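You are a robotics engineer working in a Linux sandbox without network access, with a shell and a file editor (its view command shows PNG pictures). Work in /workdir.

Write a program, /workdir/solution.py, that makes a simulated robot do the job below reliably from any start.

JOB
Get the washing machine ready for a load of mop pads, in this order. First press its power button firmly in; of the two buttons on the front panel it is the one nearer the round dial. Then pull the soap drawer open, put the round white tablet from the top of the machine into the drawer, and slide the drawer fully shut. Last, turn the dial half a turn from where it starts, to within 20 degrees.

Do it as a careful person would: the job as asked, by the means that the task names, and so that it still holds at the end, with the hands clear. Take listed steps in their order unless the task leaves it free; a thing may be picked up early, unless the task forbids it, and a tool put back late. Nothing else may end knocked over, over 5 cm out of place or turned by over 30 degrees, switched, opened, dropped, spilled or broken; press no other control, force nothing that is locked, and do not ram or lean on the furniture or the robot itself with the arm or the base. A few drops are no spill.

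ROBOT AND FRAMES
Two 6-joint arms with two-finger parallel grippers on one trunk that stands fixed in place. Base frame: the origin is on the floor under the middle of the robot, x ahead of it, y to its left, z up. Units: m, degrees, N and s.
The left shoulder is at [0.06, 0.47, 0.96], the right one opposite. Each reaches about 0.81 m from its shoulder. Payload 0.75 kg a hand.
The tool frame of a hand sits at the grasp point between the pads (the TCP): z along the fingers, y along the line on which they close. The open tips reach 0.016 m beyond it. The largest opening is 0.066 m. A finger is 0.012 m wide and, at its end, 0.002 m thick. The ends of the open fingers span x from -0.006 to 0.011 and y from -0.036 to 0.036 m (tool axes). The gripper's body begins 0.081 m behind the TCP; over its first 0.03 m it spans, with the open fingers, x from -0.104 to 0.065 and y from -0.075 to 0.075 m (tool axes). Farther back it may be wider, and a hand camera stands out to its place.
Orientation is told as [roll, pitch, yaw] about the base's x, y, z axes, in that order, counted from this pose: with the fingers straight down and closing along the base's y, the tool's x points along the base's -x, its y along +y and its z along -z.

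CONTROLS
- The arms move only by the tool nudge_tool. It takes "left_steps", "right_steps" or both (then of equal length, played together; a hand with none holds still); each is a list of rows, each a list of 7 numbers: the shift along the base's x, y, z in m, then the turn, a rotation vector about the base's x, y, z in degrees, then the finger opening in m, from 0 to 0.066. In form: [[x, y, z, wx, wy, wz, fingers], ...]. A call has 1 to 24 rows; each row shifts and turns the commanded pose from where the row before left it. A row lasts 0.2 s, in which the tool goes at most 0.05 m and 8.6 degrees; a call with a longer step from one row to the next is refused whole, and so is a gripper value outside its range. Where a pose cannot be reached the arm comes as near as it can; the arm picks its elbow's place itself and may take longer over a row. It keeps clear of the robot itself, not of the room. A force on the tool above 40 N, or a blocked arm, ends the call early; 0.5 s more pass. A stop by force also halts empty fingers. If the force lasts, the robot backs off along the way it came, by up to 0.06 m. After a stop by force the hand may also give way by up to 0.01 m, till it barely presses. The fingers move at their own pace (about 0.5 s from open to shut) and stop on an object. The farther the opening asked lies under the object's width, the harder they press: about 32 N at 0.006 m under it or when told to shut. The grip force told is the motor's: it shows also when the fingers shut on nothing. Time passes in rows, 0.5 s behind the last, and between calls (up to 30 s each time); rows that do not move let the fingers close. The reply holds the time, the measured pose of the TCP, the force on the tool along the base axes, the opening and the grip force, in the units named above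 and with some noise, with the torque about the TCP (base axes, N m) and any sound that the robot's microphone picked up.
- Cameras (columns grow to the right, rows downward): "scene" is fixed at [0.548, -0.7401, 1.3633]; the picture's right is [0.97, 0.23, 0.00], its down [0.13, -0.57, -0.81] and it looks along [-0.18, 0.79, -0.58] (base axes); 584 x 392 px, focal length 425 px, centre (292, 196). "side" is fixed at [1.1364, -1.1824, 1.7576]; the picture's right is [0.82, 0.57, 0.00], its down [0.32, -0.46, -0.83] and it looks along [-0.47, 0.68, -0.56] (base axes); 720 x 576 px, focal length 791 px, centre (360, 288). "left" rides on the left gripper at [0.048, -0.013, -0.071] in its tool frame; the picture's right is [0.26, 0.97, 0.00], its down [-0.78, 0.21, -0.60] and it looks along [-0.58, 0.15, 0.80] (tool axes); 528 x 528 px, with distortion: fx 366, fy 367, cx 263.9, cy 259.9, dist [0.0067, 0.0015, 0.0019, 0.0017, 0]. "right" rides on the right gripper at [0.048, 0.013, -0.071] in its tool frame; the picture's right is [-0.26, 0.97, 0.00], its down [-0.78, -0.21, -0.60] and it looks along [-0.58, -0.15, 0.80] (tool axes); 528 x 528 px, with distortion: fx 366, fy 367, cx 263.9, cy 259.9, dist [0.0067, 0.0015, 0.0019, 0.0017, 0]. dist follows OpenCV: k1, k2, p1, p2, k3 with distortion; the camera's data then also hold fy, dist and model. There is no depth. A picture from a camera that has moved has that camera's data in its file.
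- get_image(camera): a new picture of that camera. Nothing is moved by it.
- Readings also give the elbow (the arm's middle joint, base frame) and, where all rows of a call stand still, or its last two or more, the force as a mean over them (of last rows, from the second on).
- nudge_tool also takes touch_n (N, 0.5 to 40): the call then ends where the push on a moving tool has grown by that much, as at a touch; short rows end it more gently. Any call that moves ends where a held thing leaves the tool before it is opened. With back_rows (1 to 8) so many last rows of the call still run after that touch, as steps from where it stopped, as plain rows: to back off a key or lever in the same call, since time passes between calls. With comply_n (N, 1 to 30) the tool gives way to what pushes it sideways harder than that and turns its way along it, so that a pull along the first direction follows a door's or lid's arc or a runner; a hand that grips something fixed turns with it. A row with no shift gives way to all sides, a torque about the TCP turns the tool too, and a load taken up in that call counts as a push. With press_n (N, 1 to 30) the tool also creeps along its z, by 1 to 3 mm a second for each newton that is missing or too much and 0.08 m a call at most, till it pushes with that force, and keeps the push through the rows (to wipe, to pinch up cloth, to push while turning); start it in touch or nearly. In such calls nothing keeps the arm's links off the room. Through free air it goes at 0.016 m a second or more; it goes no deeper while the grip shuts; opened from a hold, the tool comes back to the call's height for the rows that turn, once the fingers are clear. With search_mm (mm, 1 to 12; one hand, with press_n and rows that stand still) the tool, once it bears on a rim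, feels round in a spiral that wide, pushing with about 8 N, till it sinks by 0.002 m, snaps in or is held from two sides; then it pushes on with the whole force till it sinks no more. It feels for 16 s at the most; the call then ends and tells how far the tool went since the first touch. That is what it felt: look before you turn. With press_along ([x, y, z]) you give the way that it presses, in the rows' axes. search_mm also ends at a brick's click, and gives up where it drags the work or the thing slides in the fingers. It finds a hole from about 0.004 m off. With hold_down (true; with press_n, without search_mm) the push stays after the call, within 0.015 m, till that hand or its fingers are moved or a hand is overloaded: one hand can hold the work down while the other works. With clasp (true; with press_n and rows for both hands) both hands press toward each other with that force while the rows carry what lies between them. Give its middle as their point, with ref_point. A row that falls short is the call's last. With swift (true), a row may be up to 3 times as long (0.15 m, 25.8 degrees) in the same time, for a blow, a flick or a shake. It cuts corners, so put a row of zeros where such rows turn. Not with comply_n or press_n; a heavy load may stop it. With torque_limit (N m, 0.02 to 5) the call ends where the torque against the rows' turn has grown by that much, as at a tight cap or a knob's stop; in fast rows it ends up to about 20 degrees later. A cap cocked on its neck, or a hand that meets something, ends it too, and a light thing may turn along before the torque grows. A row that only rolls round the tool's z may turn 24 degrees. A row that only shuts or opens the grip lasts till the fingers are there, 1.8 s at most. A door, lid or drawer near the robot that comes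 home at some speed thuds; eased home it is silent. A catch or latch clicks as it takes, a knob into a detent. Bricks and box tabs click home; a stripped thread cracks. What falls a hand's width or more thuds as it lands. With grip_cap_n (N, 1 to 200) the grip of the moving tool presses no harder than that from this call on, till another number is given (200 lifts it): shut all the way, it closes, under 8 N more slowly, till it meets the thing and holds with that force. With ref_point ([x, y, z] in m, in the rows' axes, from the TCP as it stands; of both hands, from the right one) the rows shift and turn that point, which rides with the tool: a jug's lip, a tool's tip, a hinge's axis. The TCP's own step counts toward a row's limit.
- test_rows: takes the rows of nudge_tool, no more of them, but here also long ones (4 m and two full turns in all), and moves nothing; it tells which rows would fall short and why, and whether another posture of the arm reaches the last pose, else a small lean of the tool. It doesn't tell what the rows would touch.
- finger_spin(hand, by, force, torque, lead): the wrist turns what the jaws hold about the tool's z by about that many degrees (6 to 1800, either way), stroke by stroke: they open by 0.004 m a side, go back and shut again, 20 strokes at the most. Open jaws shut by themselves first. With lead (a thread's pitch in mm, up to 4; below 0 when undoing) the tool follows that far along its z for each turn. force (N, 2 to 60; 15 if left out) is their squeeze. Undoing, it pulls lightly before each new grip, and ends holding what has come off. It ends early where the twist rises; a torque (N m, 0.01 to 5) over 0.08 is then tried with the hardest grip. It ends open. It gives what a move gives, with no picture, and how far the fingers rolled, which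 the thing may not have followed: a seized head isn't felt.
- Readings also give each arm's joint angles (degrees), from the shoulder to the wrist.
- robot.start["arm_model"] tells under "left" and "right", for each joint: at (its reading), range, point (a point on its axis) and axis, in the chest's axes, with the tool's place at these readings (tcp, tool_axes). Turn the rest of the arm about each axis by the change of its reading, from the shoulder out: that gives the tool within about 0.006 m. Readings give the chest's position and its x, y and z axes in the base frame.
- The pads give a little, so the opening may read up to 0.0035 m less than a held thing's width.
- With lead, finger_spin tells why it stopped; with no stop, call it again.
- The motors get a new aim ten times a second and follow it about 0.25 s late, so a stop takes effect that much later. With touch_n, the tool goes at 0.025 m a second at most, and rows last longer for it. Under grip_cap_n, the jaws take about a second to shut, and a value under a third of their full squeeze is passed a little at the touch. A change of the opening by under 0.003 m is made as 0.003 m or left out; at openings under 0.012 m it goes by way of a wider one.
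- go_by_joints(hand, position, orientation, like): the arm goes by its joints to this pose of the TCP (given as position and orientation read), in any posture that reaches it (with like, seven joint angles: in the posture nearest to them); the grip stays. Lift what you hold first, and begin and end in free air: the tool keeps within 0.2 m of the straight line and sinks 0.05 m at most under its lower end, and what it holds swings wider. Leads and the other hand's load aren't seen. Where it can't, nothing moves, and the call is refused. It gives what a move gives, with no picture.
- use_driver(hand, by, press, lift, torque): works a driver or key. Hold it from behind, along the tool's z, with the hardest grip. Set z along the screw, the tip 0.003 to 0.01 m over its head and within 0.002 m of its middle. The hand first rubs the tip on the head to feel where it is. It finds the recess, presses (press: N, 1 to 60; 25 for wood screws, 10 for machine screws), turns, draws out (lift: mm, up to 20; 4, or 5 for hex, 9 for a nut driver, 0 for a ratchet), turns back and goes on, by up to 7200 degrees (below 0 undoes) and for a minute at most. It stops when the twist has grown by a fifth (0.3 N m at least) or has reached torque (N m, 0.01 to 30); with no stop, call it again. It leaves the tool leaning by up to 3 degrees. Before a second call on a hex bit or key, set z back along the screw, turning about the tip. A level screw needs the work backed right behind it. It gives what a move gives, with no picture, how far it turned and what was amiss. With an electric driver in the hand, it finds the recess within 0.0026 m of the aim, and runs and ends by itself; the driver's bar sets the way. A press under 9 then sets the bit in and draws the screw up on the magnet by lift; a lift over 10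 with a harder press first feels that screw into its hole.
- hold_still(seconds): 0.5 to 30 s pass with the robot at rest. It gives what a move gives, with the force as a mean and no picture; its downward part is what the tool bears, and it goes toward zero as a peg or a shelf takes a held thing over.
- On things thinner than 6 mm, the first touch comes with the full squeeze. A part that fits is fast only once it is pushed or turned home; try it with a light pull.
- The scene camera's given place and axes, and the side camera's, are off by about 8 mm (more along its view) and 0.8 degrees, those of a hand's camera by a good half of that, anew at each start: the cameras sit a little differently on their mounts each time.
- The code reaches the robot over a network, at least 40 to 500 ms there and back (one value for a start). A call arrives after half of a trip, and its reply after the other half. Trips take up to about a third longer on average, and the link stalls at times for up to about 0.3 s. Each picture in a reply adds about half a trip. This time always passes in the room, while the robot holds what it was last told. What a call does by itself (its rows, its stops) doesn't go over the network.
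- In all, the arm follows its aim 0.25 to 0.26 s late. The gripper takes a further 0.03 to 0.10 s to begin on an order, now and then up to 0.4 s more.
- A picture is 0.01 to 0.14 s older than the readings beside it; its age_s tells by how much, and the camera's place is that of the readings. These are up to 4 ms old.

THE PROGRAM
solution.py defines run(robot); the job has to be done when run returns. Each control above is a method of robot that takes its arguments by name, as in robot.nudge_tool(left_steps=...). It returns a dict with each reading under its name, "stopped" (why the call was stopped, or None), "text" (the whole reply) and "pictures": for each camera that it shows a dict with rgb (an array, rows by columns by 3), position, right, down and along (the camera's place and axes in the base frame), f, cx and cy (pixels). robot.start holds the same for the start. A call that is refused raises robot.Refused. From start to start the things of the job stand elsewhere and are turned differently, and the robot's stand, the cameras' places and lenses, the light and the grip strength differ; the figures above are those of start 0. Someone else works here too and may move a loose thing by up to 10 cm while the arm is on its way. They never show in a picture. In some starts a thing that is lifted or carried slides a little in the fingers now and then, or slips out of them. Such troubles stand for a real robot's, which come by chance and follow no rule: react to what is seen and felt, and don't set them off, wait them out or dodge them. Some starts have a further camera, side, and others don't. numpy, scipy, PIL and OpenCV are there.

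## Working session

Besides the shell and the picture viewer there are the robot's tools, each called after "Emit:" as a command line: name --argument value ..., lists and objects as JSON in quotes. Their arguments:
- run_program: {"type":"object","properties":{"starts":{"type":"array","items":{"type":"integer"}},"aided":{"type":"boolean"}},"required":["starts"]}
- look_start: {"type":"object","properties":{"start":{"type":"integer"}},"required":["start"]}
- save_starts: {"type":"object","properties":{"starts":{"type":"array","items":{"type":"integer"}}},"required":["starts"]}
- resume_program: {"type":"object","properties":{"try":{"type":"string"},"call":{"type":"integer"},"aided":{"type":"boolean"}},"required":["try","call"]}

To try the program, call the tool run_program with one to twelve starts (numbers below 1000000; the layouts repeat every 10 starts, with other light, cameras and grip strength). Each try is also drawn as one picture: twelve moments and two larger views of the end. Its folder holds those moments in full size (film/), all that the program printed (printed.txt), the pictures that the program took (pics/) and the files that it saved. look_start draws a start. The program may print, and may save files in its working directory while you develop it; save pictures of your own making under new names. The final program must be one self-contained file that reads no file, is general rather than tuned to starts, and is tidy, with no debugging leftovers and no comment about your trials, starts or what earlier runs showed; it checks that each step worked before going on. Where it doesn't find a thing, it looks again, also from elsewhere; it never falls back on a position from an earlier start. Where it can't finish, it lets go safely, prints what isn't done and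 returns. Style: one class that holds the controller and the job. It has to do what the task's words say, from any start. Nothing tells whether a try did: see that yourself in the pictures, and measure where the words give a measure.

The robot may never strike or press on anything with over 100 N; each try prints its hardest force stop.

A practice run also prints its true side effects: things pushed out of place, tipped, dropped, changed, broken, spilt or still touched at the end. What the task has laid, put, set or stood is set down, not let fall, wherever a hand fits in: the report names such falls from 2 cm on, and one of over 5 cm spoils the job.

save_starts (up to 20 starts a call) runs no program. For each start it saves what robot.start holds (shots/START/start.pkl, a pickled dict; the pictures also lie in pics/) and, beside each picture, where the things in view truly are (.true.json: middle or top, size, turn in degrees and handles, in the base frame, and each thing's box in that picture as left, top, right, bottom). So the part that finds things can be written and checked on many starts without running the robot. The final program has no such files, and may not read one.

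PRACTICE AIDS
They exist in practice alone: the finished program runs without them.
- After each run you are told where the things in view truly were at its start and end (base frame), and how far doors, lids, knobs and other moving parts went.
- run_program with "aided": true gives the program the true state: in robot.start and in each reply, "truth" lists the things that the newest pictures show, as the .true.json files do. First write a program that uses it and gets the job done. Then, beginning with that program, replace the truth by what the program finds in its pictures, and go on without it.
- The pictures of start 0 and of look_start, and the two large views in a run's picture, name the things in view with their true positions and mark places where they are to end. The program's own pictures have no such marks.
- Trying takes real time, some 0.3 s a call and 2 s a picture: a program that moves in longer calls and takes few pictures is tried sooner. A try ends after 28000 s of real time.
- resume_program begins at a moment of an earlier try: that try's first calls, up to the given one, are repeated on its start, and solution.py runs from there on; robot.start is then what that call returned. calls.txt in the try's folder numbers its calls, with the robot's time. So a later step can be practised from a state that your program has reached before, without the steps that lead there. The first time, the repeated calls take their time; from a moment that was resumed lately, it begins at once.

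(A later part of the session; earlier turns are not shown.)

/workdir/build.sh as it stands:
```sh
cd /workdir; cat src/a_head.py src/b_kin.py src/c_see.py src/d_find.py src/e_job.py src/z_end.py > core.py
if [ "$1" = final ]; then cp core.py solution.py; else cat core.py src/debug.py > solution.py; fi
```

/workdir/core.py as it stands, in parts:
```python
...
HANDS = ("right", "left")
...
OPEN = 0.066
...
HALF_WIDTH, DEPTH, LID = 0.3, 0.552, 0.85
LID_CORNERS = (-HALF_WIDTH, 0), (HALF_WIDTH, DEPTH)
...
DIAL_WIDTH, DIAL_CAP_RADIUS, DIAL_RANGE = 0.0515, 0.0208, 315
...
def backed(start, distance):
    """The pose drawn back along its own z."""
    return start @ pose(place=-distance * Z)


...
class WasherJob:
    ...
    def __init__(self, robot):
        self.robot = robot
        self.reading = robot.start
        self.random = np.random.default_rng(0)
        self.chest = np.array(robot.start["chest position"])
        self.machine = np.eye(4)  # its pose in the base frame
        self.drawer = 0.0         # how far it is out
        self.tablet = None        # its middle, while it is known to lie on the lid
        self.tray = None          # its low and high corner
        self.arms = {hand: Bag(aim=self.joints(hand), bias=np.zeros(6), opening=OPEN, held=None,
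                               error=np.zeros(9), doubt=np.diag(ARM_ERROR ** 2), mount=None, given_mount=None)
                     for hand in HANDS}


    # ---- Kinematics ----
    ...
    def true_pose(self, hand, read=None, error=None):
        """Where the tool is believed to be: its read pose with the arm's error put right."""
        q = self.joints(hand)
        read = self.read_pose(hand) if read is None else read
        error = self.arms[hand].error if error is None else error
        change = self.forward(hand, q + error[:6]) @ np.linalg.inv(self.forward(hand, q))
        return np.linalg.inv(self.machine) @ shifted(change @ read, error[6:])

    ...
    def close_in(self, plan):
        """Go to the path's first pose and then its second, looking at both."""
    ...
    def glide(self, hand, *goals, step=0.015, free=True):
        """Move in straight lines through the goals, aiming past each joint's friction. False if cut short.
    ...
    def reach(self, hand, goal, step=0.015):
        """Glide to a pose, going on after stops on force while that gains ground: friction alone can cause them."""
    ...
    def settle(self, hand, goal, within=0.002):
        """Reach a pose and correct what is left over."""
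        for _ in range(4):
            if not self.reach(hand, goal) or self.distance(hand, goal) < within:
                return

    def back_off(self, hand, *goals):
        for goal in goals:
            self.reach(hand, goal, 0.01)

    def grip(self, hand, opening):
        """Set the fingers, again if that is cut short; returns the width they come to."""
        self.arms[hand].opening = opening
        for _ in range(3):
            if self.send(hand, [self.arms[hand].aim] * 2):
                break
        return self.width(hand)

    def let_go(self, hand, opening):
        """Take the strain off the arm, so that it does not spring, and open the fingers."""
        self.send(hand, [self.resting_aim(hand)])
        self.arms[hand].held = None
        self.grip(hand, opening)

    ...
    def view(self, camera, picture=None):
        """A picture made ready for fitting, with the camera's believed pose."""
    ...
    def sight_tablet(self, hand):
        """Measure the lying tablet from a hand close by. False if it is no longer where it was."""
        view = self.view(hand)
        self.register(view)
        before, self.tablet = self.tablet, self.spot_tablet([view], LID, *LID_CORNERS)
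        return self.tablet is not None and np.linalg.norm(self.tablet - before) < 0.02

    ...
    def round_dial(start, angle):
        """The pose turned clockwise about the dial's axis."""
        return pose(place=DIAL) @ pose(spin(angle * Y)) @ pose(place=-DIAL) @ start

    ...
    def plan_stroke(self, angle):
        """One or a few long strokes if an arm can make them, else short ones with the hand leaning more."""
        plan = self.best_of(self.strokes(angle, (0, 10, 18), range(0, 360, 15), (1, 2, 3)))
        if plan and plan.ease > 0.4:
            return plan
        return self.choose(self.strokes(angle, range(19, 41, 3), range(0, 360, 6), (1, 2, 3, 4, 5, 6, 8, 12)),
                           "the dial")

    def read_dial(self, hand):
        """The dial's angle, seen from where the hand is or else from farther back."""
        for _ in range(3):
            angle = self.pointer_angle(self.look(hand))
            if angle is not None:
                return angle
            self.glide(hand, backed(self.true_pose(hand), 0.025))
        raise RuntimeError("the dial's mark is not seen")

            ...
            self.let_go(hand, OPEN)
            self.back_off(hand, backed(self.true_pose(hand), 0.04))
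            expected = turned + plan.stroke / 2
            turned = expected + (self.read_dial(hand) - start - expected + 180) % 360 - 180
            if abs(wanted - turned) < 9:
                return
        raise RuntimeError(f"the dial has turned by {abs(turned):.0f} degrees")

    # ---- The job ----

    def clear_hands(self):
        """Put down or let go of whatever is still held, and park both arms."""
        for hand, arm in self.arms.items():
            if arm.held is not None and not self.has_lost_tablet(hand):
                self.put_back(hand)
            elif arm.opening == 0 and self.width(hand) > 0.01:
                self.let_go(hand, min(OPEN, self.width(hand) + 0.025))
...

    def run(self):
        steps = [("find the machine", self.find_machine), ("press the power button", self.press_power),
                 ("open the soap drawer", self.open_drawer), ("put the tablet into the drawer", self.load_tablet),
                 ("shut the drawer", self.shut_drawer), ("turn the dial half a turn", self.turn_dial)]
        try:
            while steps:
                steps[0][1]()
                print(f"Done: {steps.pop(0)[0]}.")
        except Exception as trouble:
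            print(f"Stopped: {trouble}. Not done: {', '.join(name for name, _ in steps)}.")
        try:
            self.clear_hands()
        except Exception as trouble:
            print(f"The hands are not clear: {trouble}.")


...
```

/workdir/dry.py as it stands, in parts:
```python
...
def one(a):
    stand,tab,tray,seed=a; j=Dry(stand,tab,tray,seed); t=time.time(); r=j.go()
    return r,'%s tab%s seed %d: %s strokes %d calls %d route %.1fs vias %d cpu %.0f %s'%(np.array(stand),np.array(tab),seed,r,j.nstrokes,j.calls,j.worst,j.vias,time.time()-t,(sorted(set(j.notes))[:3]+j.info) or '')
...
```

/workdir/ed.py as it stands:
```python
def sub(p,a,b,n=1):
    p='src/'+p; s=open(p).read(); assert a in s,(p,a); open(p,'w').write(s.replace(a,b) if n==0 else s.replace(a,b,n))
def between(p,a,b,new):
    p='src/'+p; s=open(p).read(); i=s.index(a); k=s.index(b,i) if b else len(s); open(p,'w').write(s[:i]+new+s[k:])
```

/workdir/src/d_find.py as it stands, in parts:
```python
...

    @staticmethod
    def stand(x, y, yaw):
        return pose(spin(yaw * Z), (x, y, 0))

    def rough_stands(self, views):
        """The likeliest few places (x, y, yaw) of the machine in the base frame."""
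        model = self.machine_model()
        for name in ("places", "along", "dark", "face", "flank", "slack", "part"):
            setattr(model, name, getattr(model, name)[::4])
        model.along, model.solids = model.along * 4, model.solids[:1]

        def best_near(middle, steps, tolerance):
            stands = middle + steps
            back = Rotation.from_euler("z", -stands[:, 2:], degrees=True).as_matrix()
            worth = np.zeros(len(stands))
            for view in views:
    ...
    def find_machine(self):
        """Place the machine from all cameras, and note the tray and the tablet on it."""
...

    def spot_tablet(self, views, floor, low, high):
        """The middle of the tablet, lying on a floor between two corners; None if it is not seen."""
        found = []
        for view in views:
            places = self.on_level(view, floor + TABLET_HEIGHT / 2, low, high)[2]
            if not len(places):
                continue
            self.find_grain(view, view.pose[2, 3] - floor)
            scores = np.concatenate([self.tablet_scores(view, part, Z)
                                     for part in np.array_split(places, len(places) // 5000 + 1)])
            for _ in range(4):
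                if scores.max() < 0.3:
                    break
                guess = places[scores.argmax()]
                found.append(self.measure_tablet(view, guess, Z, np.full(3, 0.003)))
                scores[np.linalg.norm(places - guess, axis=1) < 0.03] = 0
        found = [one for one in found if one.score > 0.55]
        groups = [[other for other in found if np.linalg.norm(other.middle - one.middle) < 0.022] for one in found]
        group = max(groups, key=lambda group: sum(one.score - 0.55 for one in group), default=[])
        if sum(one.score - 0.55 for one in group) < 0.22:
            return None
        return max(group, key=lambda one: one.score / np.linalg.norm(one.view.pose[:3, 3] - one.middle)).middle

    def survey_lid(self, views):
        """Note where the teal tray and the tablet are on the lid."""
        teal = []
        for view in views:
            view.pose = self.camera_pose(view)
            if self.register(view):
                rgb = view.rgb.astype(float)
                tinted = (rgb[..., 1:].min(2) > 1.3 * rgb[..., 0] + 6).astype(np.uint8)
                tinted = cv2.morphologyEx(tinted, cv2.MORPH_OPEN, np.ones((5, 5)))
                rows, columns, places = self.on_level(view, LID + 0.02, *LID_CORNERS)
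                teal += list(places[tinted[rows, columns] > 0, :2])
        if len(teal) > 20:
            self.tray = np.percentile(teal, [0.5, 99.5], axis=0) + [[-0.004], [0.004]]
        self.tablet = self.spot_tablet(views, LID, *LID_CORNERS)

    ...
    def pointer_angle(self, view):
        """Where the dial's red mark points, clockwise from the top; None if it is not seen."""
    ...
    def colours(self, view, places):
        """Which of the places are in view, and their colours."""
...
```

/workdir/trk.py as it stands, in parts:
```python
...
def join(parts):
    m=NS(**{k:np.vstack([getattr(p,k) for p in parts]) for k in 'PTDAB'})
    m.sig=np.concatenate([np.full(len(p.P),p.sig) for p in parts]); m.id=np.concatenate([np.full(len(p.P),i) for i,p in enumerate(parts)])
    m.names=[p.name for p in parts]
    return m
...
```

```bash
cd /workdir && sed -n 228,280p src/c_see.py; cat src/debug.py; cat ed.py; cat dry.py
```

```text
            rgb = cv2.remap(rgb, *maps, cv2.INTER_LINEAR, borderMode=cv2.BORDER_REPLICATE)
        axes = Rotation.from_matrix(np.column_stack([picture[axis] for axis in ("right", "down", "along")]))
        logs = np.log(cv2.GaussianBlur(rgb.astype(np.float32), (0, 0), 1) + 25)
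        return Bag(rgb=rgb, focus=np.array(focus), centre=np.array(centre), free=np.ones(rgb.shape[:2], bool),
                   given=pose(axes.as_matrix(), picture["position"]), faint=0.01,
                   light=logs.mean(2), white=1.8 * logs[..., 2] - 0.8 * logs[..., 0])

    def find_mount(self, hand, picture):
        """Find how the camera really sits on the hand, from the outline of the open fingers."""
        view = self.develop(picture)
        view.pose = np.linalg.inv(self.read_pose(hand)) @ view.given
        self.find_edges(view, view.light)
        fit = self.fit(view, self.finger_model(self.width(hand)), np.diag(np.repeat([0.3, 0.0035], 3) ** 2))
        self.arms[hand].given_mount = view.pose
        self.arms[hand].mount = offset(view.pose, fit.change) if fit else view.pose
        return fit is not None and fit.share > 0.7

    def hide_hand(self, view, hand):
        """Mark the fingers, and what they hold, as no part of the scene."""
        arm, mask = self.arms[hand], np.zeros(view.free.shape, np.uint8)
        hulls = [(hull + [0, self.width(hand) / 2, 0]) * [1, side, 1]
                 for hull in (FINGER_HULL[:7], FINGER_HULL[3:]) for side in (-1, 1)]
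        if arm.held is not None:
            hulls.append(self.ring((0.003, 0, 0.007), arm.mount[:3, 2], 0.026, 0, 16)[:, :3])
        for hull in hulls:
            at = self.pixels(view, carried(np.linalg.inv(arm.mount), hull))
            cv2.fillConvexPoly(mask, cv2.convexHull(np.clip(at, -2e4, 2e4).astype(np.int32)), 1)
        view.free = cv2.dilate(mask, np.ones((11, 11), np.uint8)) == 0

    def view(self, camera, picture=None):
        """A picture made ready for fitting, with the camera's believed pose."""
        view = self.develop(picture or self.robot.get_image(camera=camera)["pictures"][camera])
        view.camera = camera
        if camera in HANDS:
            self.hide_hand(view, camera)
        self.find_edges(view, view.white)
        view.pose = self.camera_pose(view)
        return view

    def camera_pose(self, view, error=None):
        """Where a view's camera is believed to be."""
        if view.camera not in HANDS:
            return np.linalg.inv(self.machine) @ view.given
        arm = self.arms[view.camera]
        return self.true_pose(view.camera, view.given @ np.linalg.inv(arm.given_mount), error) @ arm.mount

    def camera_doubt(self, view):
        """Covariance of a camera's pose and, for a hand's, how the arm's errors shift it."""
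        if view.camera not in HANDS:
            return np.diag(np.repeat([0.6, 0.007], 3) ** 2), None
        arm = self.arms[view.camera]
        effect = np.column_stack([difference(view.pose, self.camera_pose(view, arm.error + step)) / 1e-4
                                  for step in 1e-4 * np.eye(9)])


# ---------------- development hooks ----------------
import copy, pickle, time, traceback
np.set_printoptions(precision=3, suppress=True, linewidth=220)
_LOG, _SNAP, _DEPTH, _TRUTH, _VOTES = [], [], [0], {}, []


def _log(*a):
    _LOG.append("  " * _DEPTH[0] + " ".join(str(x) for x in a))


def _ang(T):
    z = T[:3, 2]; yaw = np.degrees(np.arctan2(-z[0], z[1])); pitch = np.degrees(-np.arcsin(np.clip(z[2], -1, 1)))
    return "[%s y%.0f p%.0f r%.0f]" % ((T[:3, 3] * 1000).round(1), yaw, pitch, spin_of(attitude(yaw, pitch, 0).T @ T[:3, :3])[2])


def _short(x):
    if isinstance(x, np.ndarray) and x.shape == (4, 4): return _ang(x)
    if isinstance(x, np.ndarray): return str(x) if x.size < 10 else "arr"
    if isinstance(x, Bag) and hasattr(x, "rgb"): return "view%s" % getattr(x, "n", "")
    if isinstance(x, Bag) and hasattr(x, "path"):
        k = min(2, len(x.path) - 1)
        return "plan(%s b%d ease%.2f worth%.2f %s q%s)" % (x.hand, x.bend, x.ease, x.worth, _ang(x.path[k]), x.q[k].round(0))
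    if isinstance(x, Bag): return "bag"
    if isinstance(x, (list, tuple)) and len(x) > 4: return "list%d" % len(x)
    if isinstance(x, (list, tuple)): return "(" + ",".join(_short(y) for y in x) + ")"
    if isinstance(x, dict): return "dict"
    if isinstance(x, float): return "%.4f" % x
    return str(x)


def _wrap(name, nested=True, after=None):
    f = getattr(WasherJob, name, None)
    if f is None: return
    def g(self, *a, **k):
        head = name + "(" + ", ".join(_short(x) for x in (a if len(a) < 5 else a[:1] + a[-1:])) + ")"
        if nested: _log(head, "t=%.0f" % self.reading["clock"]); _DEPTH[0] += 1
        try: r = f(self, *a, **k)
        finally:
            if nested: _DEPTH[0] -= 1
        extra = after(self, r, *a) if after else ""
        if not nested: _log(head, "->", _short(r), extra)
        elif r is not None or extra: _log("=", _short(r), extra)
        return r
    setattr(WasherJob, name, g)


def _state(self, r, hand, *a):
    F = self.machine[:3, :3].T @ self.reading[hand + "_contact_force"]
    return "at %s F%s w%.4f %s %s #%d" % (_ang(self.true_pose(hand)), F.round(1), self.width(hand), self.reading["stopped"] or "", self.reading.get("heard") or "", _CALLS[0])


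_fit = WasherJob.fit
def _fit2(self, view, *a):
    view.fit = _fit(self, view, *a); return view.fit
WasherJob.fit = _fit2


def _reg(self, r, view):
    f = view.fit; s = "none" if f is None else "share %.2f len %.0f ch %s %s" % (f.share, f.length, f.change[:3].round(1), (f.change[3:] * 1000).round(1))
    if view.camera in HANDS: s += " err %s %s" % (self.arms[view.camera].error[:6].round(1), (self.arms[view.camera].error[6:] * 1000).round(0))
    im = view.rgb.copy(); im[~view.free] = im[~view.free] * 0.7 + np.array([0, 0, 70])
    seen = self.sight(view, self.machine_model(), view.pose)
    good = self.nearest_edge(view, seen, 2)[1] if len(seen.which) else []
    for a, b in zip(good, seen.at): cv2.circle(im, tuple(int(round(q)) for q in b), 1, (0, 200, 0) if a else (255, 0, 0), -1)
    cv2.putText(im, "%s %s" % (view.n, r), (5, 20), 0, 0.6, (255, 255, 0), 2)
    cv2.imwrite("ov_%03d.jpg" % view.n, im[..., ::-1])
    return s


def _mark(self, view, best, axis, tag):
    im = view.rgb.copy(); B = np.linalg.inv(view.pose)
    for k in (-1, 1):
        for a in self.pixels(view, carried(B, self.ring(best.middle + k * 0.0092 * axis, axis, 0.0194, 0, 48)[:, :3])):
            cv2.circle(im, tuple(int(round(q)) for q in np.clip(a, -99, 999)), 1, (0, 200, 0), -1)
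    cv2.putText(im, "%s tablet %.2f" % (view.n, best.score), (5, 20), 0, 0.6, (255, 255, 0), 2)
    cv2.imwrite("ov_%03dt.jpg" % view.n, im[..., ::-1])


_measure = WasherJob.measure_tablet
def _measure2(self, view, guess, axis, *a):
    best = _measure(self, view, guess, axis, *a); _VOTES.append((view.camera, round(float(best.score), 2), (best.middle * 1000).round(1)))
    if a[1:]: _log("measure_tablet", view.n, best.middle * 1000, "from", guess * 1000, "%.2f" % best.score)
    if view.camera in HANDS and best.score > getattr(view, "top", 0.6 if not a[1:] else -9):
        view.top = best.score; _mark(self, view, best, axis, "")
    return best
WasherJob.measure_tablet = _measure2


_view = WasherJob.view
def _view2(self, camera, picture=None):
    picture = picture or self.robot.get_image(camera=camera)["pictures"][camera]
    v = _view(self, camera, picture); v.n = len(_SNAP)
    pic = dict(picture); pic["rgb"] = cv2.imencode(".png", np.ascontiguousarray(picture["rgb"], np.uint8))[1].tobytes()
    _SNAP.append(dict(camera=camera, picture=pic, reading={k: x for k, x in self.reading.items() if k not in ("pictures", "truth", "arm_model")},
                      state=copy.deepcopy({k: x for k, x in vars(self).items() if k not in ("robot", "reading", "random")}), truth=copy.deepcopy(_TRUTH)))
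    if "laundry tablet" in _TRUTH and _TRUTH.get("fresh"):
        B = np.linalg.inv(self.machine); t = _TRUTH["laundry tablet"]
        _log("   truth", v.n, "tablet", (carried(B, np.array(t["centre"])) * 1000).round(0), t["tilt"],
             [_TRUTH.get("washing machine " + n, {}).get("now") for n in ("power button", "soap drawer", "program dial")])
    return v
WasherJob.view = _view2

def _votes(*a):
    v = sorted(_VOTES, key=lambda v: -v[1])[:4]; _VOTES.clear(); return " ".join("%s %s %s;" % x for x in v)


for _n in ("glide", "grip"): _wrap(_n, False, _state)
_wrap("go_by_joints", False, lambda s, r, hand, goal: _state(s, r, hand) + " dq%s" % (s.joints(hand) - goal).round(1))
_wrap("register", False, _reg)
_wrap("spot_tablet", False, _votes)
for _n in ("measure_drawer", "display_is_lit", "pointer_angle", "find_mount", "plan_power", "plan_pull", "plan_push", "plan_tablet", "plan_stroke"): _wrap(_n, False)
_wrap("fit_stand", False, lambda s, r, *a: "%s share %.2f worth %.1f" % (r.stand, r.share, r.worth))


def _trace(name):
    f = getattr(WasherJob, name)
    def g(self, *a):
        try: return f(self, *a)
        except Exception:
            _log(traceback.format_exc()); raise
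    setattr(WasherJob, name, g)


for _n in ("find_machine", "press_power", "open_drawer", "load_tablet", "shut_drawer", "turn_dial", "clear_hands"): _trace(_n)
for _n in ("find_machine", "survey_lid", "press_power", "open_drawer", "pull_drawer", "check_drawer", "shut_drawer", "find_tablet", "sight_tablet", "pick_tablet",
           "hand_over", "carry", "set_down", "tablet_is_in_drawer", "load_tablet", "turn_dial", "clear_hands", "press", "close_in", "go_to", "look_at", "put_back", "draw_nearer"): _wrap(_n)
_CALLS = [0]
_in_press, _press, _send = [False], WasherJob.press, WasherJob.send
def _press2(self, *a):
    _in_press[0] = True
    try: return _press(self, *a)
    finally: _in_press[0] = False
def _send2(self, hand, aims):
    r = _send(self, hand, aims)
    if _in_press[0] and len(aims) == 1: _log("creep", r, _state(self, r, hand))
    return r
WasherJob.press, WasherJob.send = _press2, _send2
_NOSIDE = False


class _Spy:
    def __init__(self, robot):
        self._r, self.start, self.Refused = robot, robot.start, robot.Refused
        if _NOSIDE: self.start = dict(robot.start, pictures={k: v for k, v in robot.start["pictures"].items() if k != "side"})
        self._truth(robot.start)

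    def _truth(self, reply):
        _TRUTH["fresh"] = False
        for t in reply.get("truth") or []:
            _TRUTH[t["name"]] = t
            if t["name"] == "laundry tablet": _TRUTH["fresh"] = True

    def __getattr__(self, name):
        f = getattr(self._r, name)
        def g(**k):
            _CALLS[0] += 1
            if _CALLS[0] > 900: raise SystemExit('RUNAWAY')
            try: r = f(**k)
            except self._r.Refused as e:
                _log("REFUSED", name, str(e)[:300]); raise
            self._truth(r)
            if r.get("heard") and "click" not in str(r["heard"]): _log("HEARD", r["heard"]); print("heard", r["heard"], "#%d" % _CALLS[0])
            if r.get("stopped"): _log("STOPPED", r["stopped"]); print("stopped", str(r["stopped"])[:100], "#%d" % _CALLS[0])
            if "out of reach" in r["text"]: _log("REACH", r["text"][:300])
            return r
        return g


def run(robot):
    t = time.process_time()
    job = WasherJob(_Spy(robot))
    try:
        job.run()
    except Exception:
        print(traceback.format_exc()[-900:])
    finally:
        print("calls", _CALLS[0], "views", len(_SNAP), "clock %.0f cpu %.0f" % (job.reading["clock"], time.process_time() - t))
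        open("log.txt", "w").write("\n".join(_LOG) + "\n")
        pickle.dump(_SNAP, open("snap.pkl", "wb"))
def sub(p,a,b,n=1):
    p='src/'+p; s=open(p).read(); assert a in s,(p,a); open(p,'w').write(s.replace(a,b) if n==0 else s.replace(a,b,n))
def between(p,a,b,new):
    p='src/'+p; s=open(p).read(); i=s.index(a); k=s.index(b,i) if b else len(s); open(p,'w').write(s[:i]+new+s[k:])
"""Kinematic dry run of the whole job with perfect perception: tests the planners."""
import sys,time,pickle,numpy as np,core as S
from core import *
from types import SimpleNamespace as Bag
np.set_printoptions(precision=3,suppress=True,linewidth=200)
D=pickle.load(open('/workdir/shots/0/start.pkl','rb'))
class Refused(Exception): pass
class Dry(S.WasherJob):
    def __init__(s,stand,tab,tray,seed):
        st={k:v for k,v in D.items() if k!='pictures'}; st['pictures']={}
        super().__init__(Bag(start=st,Refused=Refused)); s.reading=dict(st,stopped=None,text='')
        r=s.r=np.random.default_rng(seed); s.random=np.random.default_rng(seed+1)
        s.machine=s.stand(*stand); s.T=np.r_[tab,0.86]; s.tray=tray; s.out=0; s.dial=0; s.on=False; s.hold={h:None for h in HANDS}
        s.low=9; s.notes=[]; s.info=[]; s.calls=0; s.nstrokes=0; s.worst=0; s.vias=0; s.where='lid'
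        for h in HANDS:
            s.arms[h].error=r.normal(size=9)*np.array([.4,.4,.5,2.2,2,2.5,.003,.005,.003]); s.put(h,s.joints(h))
    def put(s,h,q):
        before=s.true_pose(h)
        s.reading[h+'_joint angles']=np.insert(q,2,0); T=s.forward(h,q); s.reading[h+'_position']=T[:3,3]
        s.reading[h+'_orientation']=Rotation.from_matrix(T[:3,:3]@FINGERS_DOWN).as_euler('xyz',degrees=True)
        now=s.true_pose(h)
        if s.hold[h]=='handle': s.out+=before[1,3]-now[1,3]
        if s.hold[h]=='dial': s.dial+=difference(before,now)[1]
        if s.hold[h]=='tablet': s.T=carried(now@np.linalg.inv(before),s.T)
    def send(s,h,aims):
        s.calls+=1
        for a in aims:
            q=a+np.mean(s.lag(h,a),axis=0)
            if ((q<JOINT_LOW-1)|(q>JOINT_HIGH+1)).any(): s.notes.append('limit %s %s'%(s.step,q.round(0)))
        return True
    def glide(s,h,*goals,step=.015,free=True):
        q,here=s.joints(h),s.true_pose(h); bend=np.sign(q[4]); qs=[]
        for g in goals:
            for t in line(here,g,step,5):
                w=s.solve(h,t,bend)
                if w is None or np.abs(w-q).max()>45: s.notes.append('glide fails in '+s.step); return False
                q=w; qs.append(q)
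            here=g
        s.calls+=1
        for q in qs:
            if ((q<JOINT_LOW)|(q>JOINT_HIGH)).any(): s.notes.append('limit %s %s'%(s.step,q.round(0))); return False
            s.put(h,q)
        return True
    def go_by_joints(s,h,goal):
        s.calls+=1; s.put(h,goal+s.r.normal(size=6)*.3); return True
    def route(s,h,goal,direct=True):
        t=time.time(); w=super().route(h,goal,direct); s.worst=max(s.worst,time.time()-t); s.vias=max(s.vias,len(w)); return w
    def grip(s,h,o):
        s.arms[h].opening=o; p=s.true_pose(h)[:3,3]
        if s.hold[h]=='tablet' and s.T[2]<.8: s.T[2]=.751
        s.hold[h]=None; w=o
        if o==0:
            if np.linalg.norm(p-s.T)<.025: s.hold[h],w='tablet',.038
            elif np.linalg.norm(p-DIAL)<.02: s.hold[h],w='dial',.051; s.nstrokes+=1
            elif abs(p[2]-HANDLE_Z)<.01 and p[0]<-.1 and abs(p[1]+s.out+.02)<.02: s.hold[h],w='handle',.022
        s.reading[h+'_gripper_width']=w; return w
    def press(s,h,touch,beyond):
        s.settle(h,shifted(touch,-.012*Y)); ok=s.glide(h,shifted(touch,.005*Y))
        if ok and touch[0,3]>0: s.on=True
        elif ok: s.out=0
    def find_machine(s): s.survey_lid(0)
    def survey_lid(s,v): s.tablet=s.T.copy() if s.T[2]>.8 else None
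    def view(s,c,p=None): return None
    def find_grain(s,*a): pass
    def register(s,v): return True
    def spot_tablet(s,v,floor,*a): return s.T.copy() if abs(s.T[2]-floor-.01)<.02 else None
    def measure_tablet(s,*a): return Bag(middle=s.T.copy(),score=1)
    def measure_drawer(s,v): return s.out
    def display_is_lit(s,v): return s.on
    def pointer_angle(s,v): return s.dial+s.r.normal()*3
    def draw_nearer(s,h):
        r=super().draw_nearer(h); s.info.append('draw %s'%r); return r
    def hand_over(s,h):
        s.info.append('handover'); return super().hand_over(h)
    def go(s):
        for s.step in ('find_machine','press_power','open_drawer','load_tablet','shut_drawer','turn_dial','clear_hands'):
            try: getattr(s,s.step)()
            except RuntimeError as e: return 'FAIL %s: %s'%(s.step,e)
        return 'ok'
def one(a):
    stand,tab,tray,seed=a; j=Dry(stand,tab,tray,seed); t=time.time(); r=j.go()
    return r,'%s tab%s seed %d: %s strokes %d calls %d route %.1fs vias %d cpu %.0f %s'%(np.array(stand),np.array(tab),seed,r,j.nstrokes,j.calls,j.worst,j.vias,time.time()-t,(sorted(set(j.notes))[:3]+j.info) or '')
if __name__=='__main__':
    from multiprocessing import Pool
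    A,B,C=(.573,-.127,-45),(.609,-.091,-45),(.666,-.045,-90)
    lay=[(A,(-.212,.117)),(A,(.134,.048)),(B,(.056,.022)),(A,(.074,.037)),(A,(.017,.021)),(B,(-.146,.148)),(A,(-.137,.337)),(A,(-.256,.067)),(C,(.17,.025)),(A,(-.19,.175))]
    n,move=int(sys.argv[1]),float(sys.argv[2]); r=np.random.default_rng(int(sys.argv[3])); jobs=[]
    for k in range(n):
        st,tab=lay[k%10] if len(sys.argv)<5 else lay[int(sys.argv[4])]
        a=r.random()*6.283; tab=np.clip(np.array(tab)+move*np.array([np.cos(a),np.sin(a)]),(-.275,.022),(.275,.5))
        jobs.append((tuple(np.array(st)+r.normal(size=3)*[.005,.005,.5]),tab,None,k))
    res=Pool(2).map(one,jobs,1)
    for ok,line_ in res:
        if ok!='ok' or '[\'' in line_ or n<=10: print(line_)
    print(sum(ok=='ok' for ok,_ in res),'of',n)
```

```bash
cd /workdir && cat t_false.py t_sight.py sn.py; ls; ls runs | tail -30
```

```text
import core as S, re, glob, sn
from core import *
from sn import at
from multiprocessing import Pool
def one(f):
    run=f.split('/')[1]; out=[]
    L=open(f).read()
    for m in re.finditer(r'spot_tablet\(\((.*?)\), 0.8500.*?-> (\[.*?\])',L):
        true=np.array([float(x) for x in m.group(2)[1:-1].split()])
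        for name in m.group(1).split(','):
            n=int(name[4:])
            if n>40: continue
            j,v=at(S,run,n)
            if n<4: continue
            j.register(v)
            places=j.on_level(v,LID+.01,*LID_CORNERS)[2]
            if not len(places): continue
            j.find_grain(v,v.pose[2,3]-LID)
            sc=np.concatenate([j.tablet_scores(v,p,Z) for p in np.array_split(places,len(places)//5000+1)])
            for _ in range(4):
                if sc.max()<.3: break
                g=places[sc.argmax()]; b=j.measure_tablet(v,g,Z,np.full(3,.003)); sc[np.linalg.norm(places-g,axis=1)<.03]=0
                if b.score>.55:
                    inner=b.middle+np.array(list(product((-.01,0,.01),(-.01,0,.01),(-.006,0,.006))))
                    rgb=j.colours(v,inner)[1]
                    teal=(rgb[:,1:].min(1)>1.3*rgb[:,0]+6).mean() if len(rgb) else 1
                    ratio=np.percentile(rgb[:,0]+15,10)/np.percentile(rgb[:,0]+15,90) if len(rgb) else 0
                    out.append((run,n,v.camera,np.linalg.norm(b.middle-true)<.022,b.score,teal,ratio))
    sn._C.clear()
    return out
fs=sorted(sum((glob.glob('runs/%s_*/log.txt'%r) for r in ('014','015','023','025')),[]))
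res=sum(Pool(2).map(one,fs,1),[])
T=[r for r in res if r[3]];F=[r for r in res if not r[3]]
print(len(T),'true teal',np.percentile([r[5] for r in T],[50,95,99,100]),'ratio',np.percentile([r[6] for r in T],[0,1,5,50]))
print(len(F),'false')
for r in sorted(F,key=lambda r:-r[4])[:30]: print(r[0],r[1],r[2],np.round(r[4:],2))
print('left over',[ (r[0],r[1],r[2],round(r[4],2),round(r[6],2)) for r in sorted(F,key=lambda r:-r[4]) if r[5]<.1][:14])
import core as S, re, glob, sn
from core import *
from sn import at
from multiprocessing import Pool
def one(f):
    run=f.split('/')[1]; out=[]
    L=open(f).read()
    ms=list(re.finditer(r'spot_tablet\(\((.*?)\), 0.8500.*?-> (None|\[.*?\])',L))
    for k,m in enumerate(ms):
        if ',' in m.group(1): continue
        n=int(m.group(1)[4:]); j,v=at(S,run,n); j.register(v)
        if j.tablet is None: continue
        after=next((x.group(2) for x in ms[k:] if x.group(2)!='None'),None)
        if after is None: continue
        after=np.array([float(x) for x in after[1:-1].split()]); moved=np.linalg.norm(after-j.tablet)
        places=j.on_level(v,LID+.01,j.tablet[:2]-.02,j.tablet[:2]+.02)[2]
        if not len(places): out.append((run,n,moved,0,0)); continue
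        j.find_grain(v,v.pose[2,3]-LID); sc=j.tablet_scores(v,places,Z)
        b=j.measure_tablet(v,places[sc.argmax()],Z,np.full(3,.003))
        out.append((run,n,moved,b.score,np.linalg.norm(b.middle-after),sc.max()))
        # chance level: the same search 6 cm away
        for d in ((.06,0),(-.06,0),(0,.06)):
            c=j.tablet[:2]+d
            if moved<.02 and j.from_tray(np.r_[c,0][None])[0]>.02 and abs(c[0])<.28:
                p=j.on_level(v,LID+.01,np.maximum(c-.02,(-.3,0)),c+.02)[2]
                if len(p):
                    s=j.tablet_scores(v,p,Z); out.append((run,n,9,j.measure_tablet(v,p[s.argmax()],Z,np.full(3,.003)).score,0,s.max()))
    sn._C.clear()
    return out
fs=sorted(sum((glob.glob('runs/%s_*/log.txt'%r) for r in ('013','014','015','023','025')),[]))
res=sum(Pool(2).map(one,fs,1),[])
pickle=__import__('pickle'); pickle.dump(res,open('/tmp/sight.pkl','wb'))
print('there');  [print(r[0],r[1],np.round(r[2:],3)) for r in sorted((r for r in res if r[2]<.02),key=lambda r:r[3])[:16]]
print('moved');  [print(r[0],r[1],np.round(r[2:],3)) for r in sorted((r for r in res if .02<=r[2]<5),key=lambda r:-r[3])[:10]]
c=np.array([r[3] for r in res if r[2]>5]); print('chance',len(c),np.percentile(c,[50,90,97,99,100]))
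import pickle,glob,cv2,copy,numpy as np
from types import SimpleNamespace as Bag
np.set_printoptions(precision=3,suppress=True,linewidth=200)
_C={}
def snaps(run):
    if run not in _C: _C[run]=pickle.load(open(f'runs/{run}/snap.pkl','rb'))
    return _C[run]
def at(S,run,n,view=True):
    """job as it stood when picture n was taken, and that view"""
    sn=snaps(run)[n]; rd=dict(sn['reading']); rd['pictures']={s['camera']:None for s in snaps(run)[:4]}
    j=S.WasherJob(Bag(start=rd)); vars(j).update(copy.deepcopy(sn['state']))
    if not view: return j
    p=dict(sn['picture']); p['rgb']=cv2.imdecode(np.frombuffer(p['rgb'],np.uint8),1)
    v=j.view(sn['camera'],p); v.n=n; v.truth=sn['truth']
    return j,v
a.txt
b.txt
ba2.py
body.py
build.sh
cam.py
core.py
crops.py
det.py
dry.py
dry2.py
dry3.py
ds
ds.py
e1.py
e2.py
e3.py
e4.py
ed.py
fake.py
fing.py
fr.py
fr2.py
kin.py
lib.py
mba.py
mont.py
mp.pkl
ov.py
ovm.py
pics
pr.py
raw.py
rm.py
rp.py
runs
shots
smoke.py
sn.py
solution.py
src
src_v1
src_v2
src_v3
start0
t1.py
t2.py
t3.py
t_dial.py
t_false.py
t_far.py
t_find.py
t_move.py
t_plan.py
t_probe.py
t_reach.py
t_ref.py
t_sight.py
tips0.py
tr.py
trk.py
zoom.py
020_start42
021_start42
022_start51
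022_start52
022_start53
022_start55
022_start56
022_start78
023_start51
023_start52
023_start53
023_start54
023_start55
023_start78
024_start52
024_start53
024_start55
024_start78
025_start60
025_start61
025_start62
025_start63
025_start64
025_start65
025_start66
025_start67
025_start69
025_start72
025_start88
025_start98
```

```bash
cd /workdir && grep -h "spot_tablet(.*0.7410" runs/01[3-5]_*/log.txt runs/023_*/log.txt runs/025_*/log.txt | sed 's/.*-> //' | awk '{print}' | sed 's/\[[^]]*\]/P/g' | sort -k3 -n | head -60; cat smoke.py | head -40; grep -h "pointer_angle" runs/025_*/log.txt | head -30
```

```text
P left 1.36 P; left 0.52 P; left 0.33 P;
P left 1.36 P; left 0.59 P; left 0.35 P; left 0.34 P;
P left 1.36 P; left 1.23 P; left 1.18 P; left 0.33 P;
P left 1.37 P; left 0.48 P; left 0.35 P;
P left 1.37 P; left 0.61 P; left 0.39 P; left 0.35 P;
P left 1.37 P; left 1.2 P; left 1.13 P; left 0.38 P;
P right 1.37 P; right 0.35 P;
P left 1.38 P; left 0.48 P; left 0.33 P;
P left 1.38 P; left 0.49 P;
P left 1.38 P; left 0.54 P; left 0.33 P;
P left 1.38 P; left 0.57 P; left 0.37 P; left 0.33 P;
P left 1.38 P; left 0.62 P; left 0.36 P;
P left 1.38 P; left 1.15 P; left 1.05 P; left 0.38 P;
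P left 1.38 P; left 1.18 P; left 1.06 P; left 0.38 P;
P left 1.39 P; left 0.45 P; left 0.33 P;
P left 1.39 P; left 0.52 P;
P left 1.39 P; left 1.24 P; left 1.09 P; left 0.37 P;
P left 1.39 P; left 1.29 P; left 1.06 P; left 0.38 P;
P right 1.39 P; right 0.32 P;
P left 1.4 P; left 0.53 P; left 0.37 P;
P left 1.4 P; left 0.55 P; left 0.34 P;
P left 1.4 P; left 0.57 P; left 0.36 P; left 0.35 P;
P left 1.4 P; left 1.29 P; left 1.2 P;
P right 1.4 P;
P right 1.4 P;
P right 1.4 P;
P right 1.4 P; right 0.35 P;
P right 1.4 P; right 0.37 P;
P left 1.41 P; left 0.57 P; left 0.37 P; left 0.34 P;
P left 1.41 P; left 0.59 P; left 0.36 P;
P left 1.41 P; left 0.61 P; left 0.36 P; left 0.36 P;
P right 1.41 P;
P right 1.41 P;
P right 1.41 P; right 0.36 P;
P left 1.42 P; left 0.55 P; left 0.35 P; left 0.33 P;
P left 1.42 P; left 1.35 P; left 1.2 P; left 0.39 P;
P right 1.42 P; right 0.37 P;
P right 1.43 P;
P right 1.43 P; right 0.34 P;
P right 1.43 P; right 0.35 P;
P right 1.43 P; right 0.36 P;
P right 1.44 P;
P right 1.44 P; right 0.38 P;
P right 1.45 P; right 0.33 P;
import os,pickle,sys
sys.path.insert(0,'/workdir'); os.chdir('/tmp/smoke')
import solution as S
from types import SimpleNamespace as Bag
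d=pickle.load(open('/workdir/shots/6/start.pkl','rb')); j=S.WasherJob(Bag(start=d)); j.find_machine(); print('\n'.join(getattr(S,'_LOG',[]))[:2500], j.machine, j.tablet)
  pointer_angle(view23) -> 1.5333 
  pointer_angle(view24) -> 179.7316 
  pointer_angle(view23) -> -0.3703 
  pointer_angle(view24) -> 179.4149 
  pointer_angle(view23) -> -0.3651 
  pointer_angle(view24) -> 179.4000 
  pointer_angle(view23) -> -0.5714 
  pointer_angle(view24) -> 179.1703 
  pointer_angle(view25) -> 1.9560 
  pointer_angle(view26) -> -179.6836 
  pointer_angle(view31) -> None 
  pointer_angle(view32) -> None 
  pointer_angle(view33) -> None 
  pointer_angle(view25) -> 1.7815 
  pointer_angle(view26) -> -179.5698 
  pointer_angle(view23) -> 1.5662 
  pointer_angle(view24) -> 179.3333 
  pointer_angle(view29) -> 2.1976 
  pointer_angle(view30) -> -179.8257 
  pointer_angle(view25) -> 0.3704 
  pointer_angle(view26) -> 29.9734 
  pointer_angle(view29) -> 56.1597 
  pointer_angle(view32) -> 88.4738 
  pointer_angle(view35) -> 112.9063 
  pointer_angle(view38) -> 133.2259 
  pointer_angle(view41) -> 158.8244 
  pointer_angle(view44) -> 178.7025 
  pointer_angle(view25) -> -0.1710 
  pointer_angle(view26) -> 35.9293 
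  pointer_angle(view29) -> 64.8990 
```

```bash
cd /workdir && cp -r src src_v4 && cat > /tmp/e.py <<'EOF'
from ed import *
# local search and teal rejection
sub('d_find.py','''    def spot_tablet(self, views, floor, low, high):
        """The middle of the tablet, lying on a floor between two corners; None if it is not seen."""
''','''    @staticmethod
    def is_teal(rgb):
        return rgb[..., 1:].min(-1) > 1.3 * rgb[..., 0] + 6

    def is_white(self, view, middle):
        """Whether the inside of a seeming tablet is free of the tray's colour."""
        inside = middle + np.array(list(product((-0.01, 0, 0.01), (-0.01, 0, 0.01), (-0.006, 0, 0.006))))
        return self.is_teal(self.colours(view, inside)[1]).sum() < 3

    def spot_tablet(self, views, floor, low, high, evidence=0.22):
        """The middle of the tablet, lying on a floor between two corners; None if it is not seen.

        The views' scores have to lie above chance by the given evidence in all.
        """
''')
sub('d_find.py','found = [one for one in found if one.score > 0.55]','found = [one for one in found if one.score > 0.55 and self.is_white(one.view, one.middle)]')
sub('d_find.py','for one in group) < 0.22:','for one in group) <= evidence:')
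sub('d_find.py','''                rgb = view.rgb.astype(float)
                tinted = (rgb[..., 1:].min(2) > 1.3 * rgb[..., 0] + 6).astype(np.uint8)
                tinted = cv2.morphologyEx(tinted, cv2.MORPH_OPEN, np.ones((5, 5)))
''','''                tinted = cv2.morphologyEx(self.is_teal(view.rgb).astype(np.uint8), cv2.MORPH_OPEN, np.ones((5, 5)))
''')
sub('e_job.py','''        before, self.tablet = self.tablet, self.spot_tablet([view], LID, *LID_CORNERS)
''','''        before = self.tablet
        self.tablet = self.spot_tablet([view], LID, before[:2] - 0.02, before[:2] + 0.02, 0)
''')
# dial
between('e_job.py','    def read_dial(self, hand):','    # ---- The job ----','''    def dial_to_go(self, hand):
        """How far the dial has yet to turn, seen from where the hand is or else from farther back.

        The first reading sets the goal, half a turn away within the dial's range.
        """
        for _ in range(3):
            mark = self.pointer_angle(self.look(hand))
            if mark is not None:
                angle = (mark + 20) % 360 - 20
                if self.dial_goal is None:
                    self.dial_goal = angle + (180 if angle + 180 < DIAL_RANGE + 10 else -180)
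                return self.dial_goal - angle
            self.glide(hand, backed(self.true_pose(hand), 0.025))
        raise RuntimeError("the dial's mark is not seen")

    def make_stroke(self, plan):
        hand = plan.hand
        self.settle(hand, backed(plan.path[2], 0.008))
        self.reach(hand, plan.path[2], 0.004)
        if abs(self.grip(hand, 0) - DIAL_WIDTH) < 0.006:
            hold = self.true_pose(hand)
            angles = np.linspace(0, plan.stroke, int(abs(plan.stroke) / 5) + 2)[1:]
            self.glide(hand, *(self.round_dial(hold, angle) for angle in angles), free=False)
        self.let_go(hand, OPEN)
        self.back_off(hand, backed(self.true_pose(hand), 0.04))

    def turn_dial(self):
        """Turn the dial in as many strokes as it takes, reading its mark before and after each."""
        to_go = 180
        for _ in range(20):
            plan = self.plan_stroke(to_go)
            self.close_in(plan)
            if abs(self.dial_to_go(plan.hand) - to_go) < 20:
                self.make_stroke(plan)
            to_go = self.dial_to_go(plan.hand)
            if abs(to_go) < 9:
                return
        raise RuntimeError(f"the dial is {abs(to_go):.0f} degrees off")

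''')
sub('a_head.py','''        self.tray = None          # its low and high corner
''','''        self.tray = None          # its low and high corner
        self.dial_goal = None     # clockwise from the top
''')
between('e_job.py','    def run(self):',None,'''    def carry_out(self, step):
        """Do a step; if it goes wrong, clear the hands and begin it anew, twice at the most."""
        for _ in range(2):
            try:
                return step()
            except (RuntimeError, self.robot.Refused) as trouble:
                print(f"Trying again: {trouble}.")
                self.clear_hands()
        return step()

    def run(self):
        steps = [("press the power button", self.press_power), ("open the soap drawer", self.open_drawer),
                 ("put the tablet into the drawer", self.load_tablet), ("shut the drawer", self.shut_drawer),
                 ("turn the dial half a turn", self.turn_dial)]
        try:
            self.find_machine()
            while steps:
                self.carry_out(steps[0][1])
                print(f"Done: {steps.pop(0)[0]}.")
        except Exception as trouble:
            print(f"Stopped: {trouble}. Not done: {', '.join(name for name, _ in steps)}.")
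        try:
            self.clear_hands()
        except Exception as trouble:
            print(f"The hands are not clear: {trouble}.")
''')
sub('c_see.py','''        return True


    def look(self''','''        return True

    def look(self''')
sub('a_head.py','''                     for hand in HANDS}

''','''                     for hand in HANDS}
''')
sub('debug.py','"put_back", "draw_nearer")','"put_back", "draw_nearer", "make_stroke")')
EOF
python /tmp/e.py 2>&1 || (cp /tmp/e.py ./_e.py && python _e.py; rm _e.py); sh build.sh; tail -c 200 src/a_head.py | cat -A | tail -4; head -3 src/b_kin.py | cat -A; grep -n "read_dial" *.py src/*.py | head; awk 'length>120' core.py; export OMP_NUM_THREADS=1; python smoke.py | tail -12; time python dry.py 20 0 1
```

```text
Traceback (most recent call last):
  File "/tmp/e.py", line 102, in <module>
    sub('c_see.py','''        return True
    ~~~^^^^^^^^^^^^^^^^^^^^^^^^^^^^^^^^^^
  File "/workdir/ed.py", line 2, in sub
    p='src/'+p; s=open(p).read(); assert a in s,(p,a); open(p,'w').write(s.replace(a,b) if n==0 else s.replace(a,b,n))
                                         ^^^^^^
AssertionError: ('src/c_see.py', '        return True\n\n\n    def look(self')
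                               error=np.zeros(9), doubt=np.diag(ARM_ERROR ** 2), mount=None, given_mount=None)$
                     for hand in HANDS}$
$
$
    # ---- Kinematics ----$
$
    def joints(self, hand):$
e4.py:2:between('e_job.py','    def plan_stroke','    def read_dial','''    def strokes(self, angle, leans, rolls, counts):
  fit_stand((view0,view1,view2,view3), [  0.575  -0.14  -45.   ]) -> bag [  0.572  -0.132 -45.355] share 0.88 worth 40.8
  fit_stand((view0,view1,view2,view3), [  0.63   -0.195 -45.   ]) -> bag [  0.597  -0.164 -44.422] share 0.71 worth 26.3
  fit_stand((view0,view1,view2,view3), [  0.67  -0.24 -47.  ]) -> bag [  0.671  -0.234 -45.719] share 0.49 worth 7.5
  survey_lid((view0,view1,view2,view3)) t=0
    register(view0) -> True share 0.91 len 2135 ch [ 0.3 -0.3  0.4] [-2.1  2.3 -2.6]
    register(view1) -> True share 0.85 len 1373 ch [-1.1  1.7  1.8] [ 3.1 -4.3  2.6] err [-0.4  0.  -0.   1.3  1.5 -2. ] [ 3. -3.  1.]
    register(view2) -> True share 0.76 len 477 ch [ 4.8 -1.6 -0.9] [ 0.4 10.3  1.5] err [ 0.1 -0.4 -0.3 -5.  -0.3 -0.9] [-1.  0.  1.]
    register(view3) -> True share 0.94 len 653 ch [-0.2  0.2 -0.4] [-2.5 -1.9 -2.7]
    spot_tablet((view0,view1,view2,view3), 0.8500, (-0.3000,0), (0.3000,0.5520)) -> [-0.138  0.354  0.859] side 1.31 [-139.9  339.3  858.7]; left 1.2 [-137.5  353.9  859.4]; scene 1.06 [-136.3  337.9  860.8]; left 0.48 [164.5 325.7 860.2]; [[ 0.703  0.711  0.     0.572]
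 [-0.711  0.703  0.    -0.132]
 [ 0.     0.     1.     0.   ]
 [ 0.     0.     0.     1.   ]] [-0.138  0.354  0.859]
[  0.676  -0.042 -89.668] tab[0.17  0.025] seed 8: ok strokes 9 calls 142 route 1.0s vias 3 cpu 20 ['handover']
[  0.67   -0.044 -89.552] tab[0.17  0.025] seed 18: ok strokes 8 calls 134 route 0.4s vias 3 cpu 20 ['handover']
20 of 20Traceback (most recent call last):
  File "/workdir/_e.py", line 3, in <module>
    sub('d_find.py','''    def spot_tablet(self, views, floor, low, high):
    ~~~^^^^^^^^^^^^^^^^^^^^^^^^^^^^^^^^^^^^^^^^^^^^^^^^^^^^^^^^^^^^^^^^^^^
            """The middle of the tablet, lying on a floor between two corners; None if it is not seen."""
            ^^^^^^^^^^^^^^^^^^^^^^^^^^^^^^^^^^^^^^^^^^^^^^^^^^^^^^^^^^^^^^^^^^^^^^^^^^^^^^^^^^^^^^^^^^^^^
    ...<13 lines>...
            """
            ^^^
    ''')
    ^^^^
  File "/workdir/ed.py", line 2, in sub
    p='src/'+p; s=open(p).read(); assert a in s,(p,a); open(p,'w').write(s.replace(a,b) if n==0 else s.replace(a,b,n))
                                         ^^^^^^
AssertionError: ('src/d_find.py', '    def spot_tablet(self, views, floor, low, high):\n        """The middle of the tablet, lying on a floor between two corners; None if it is not seen."""\n')

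real	0m52.099s
user	1m28.961s
sys	0m0.111s
```

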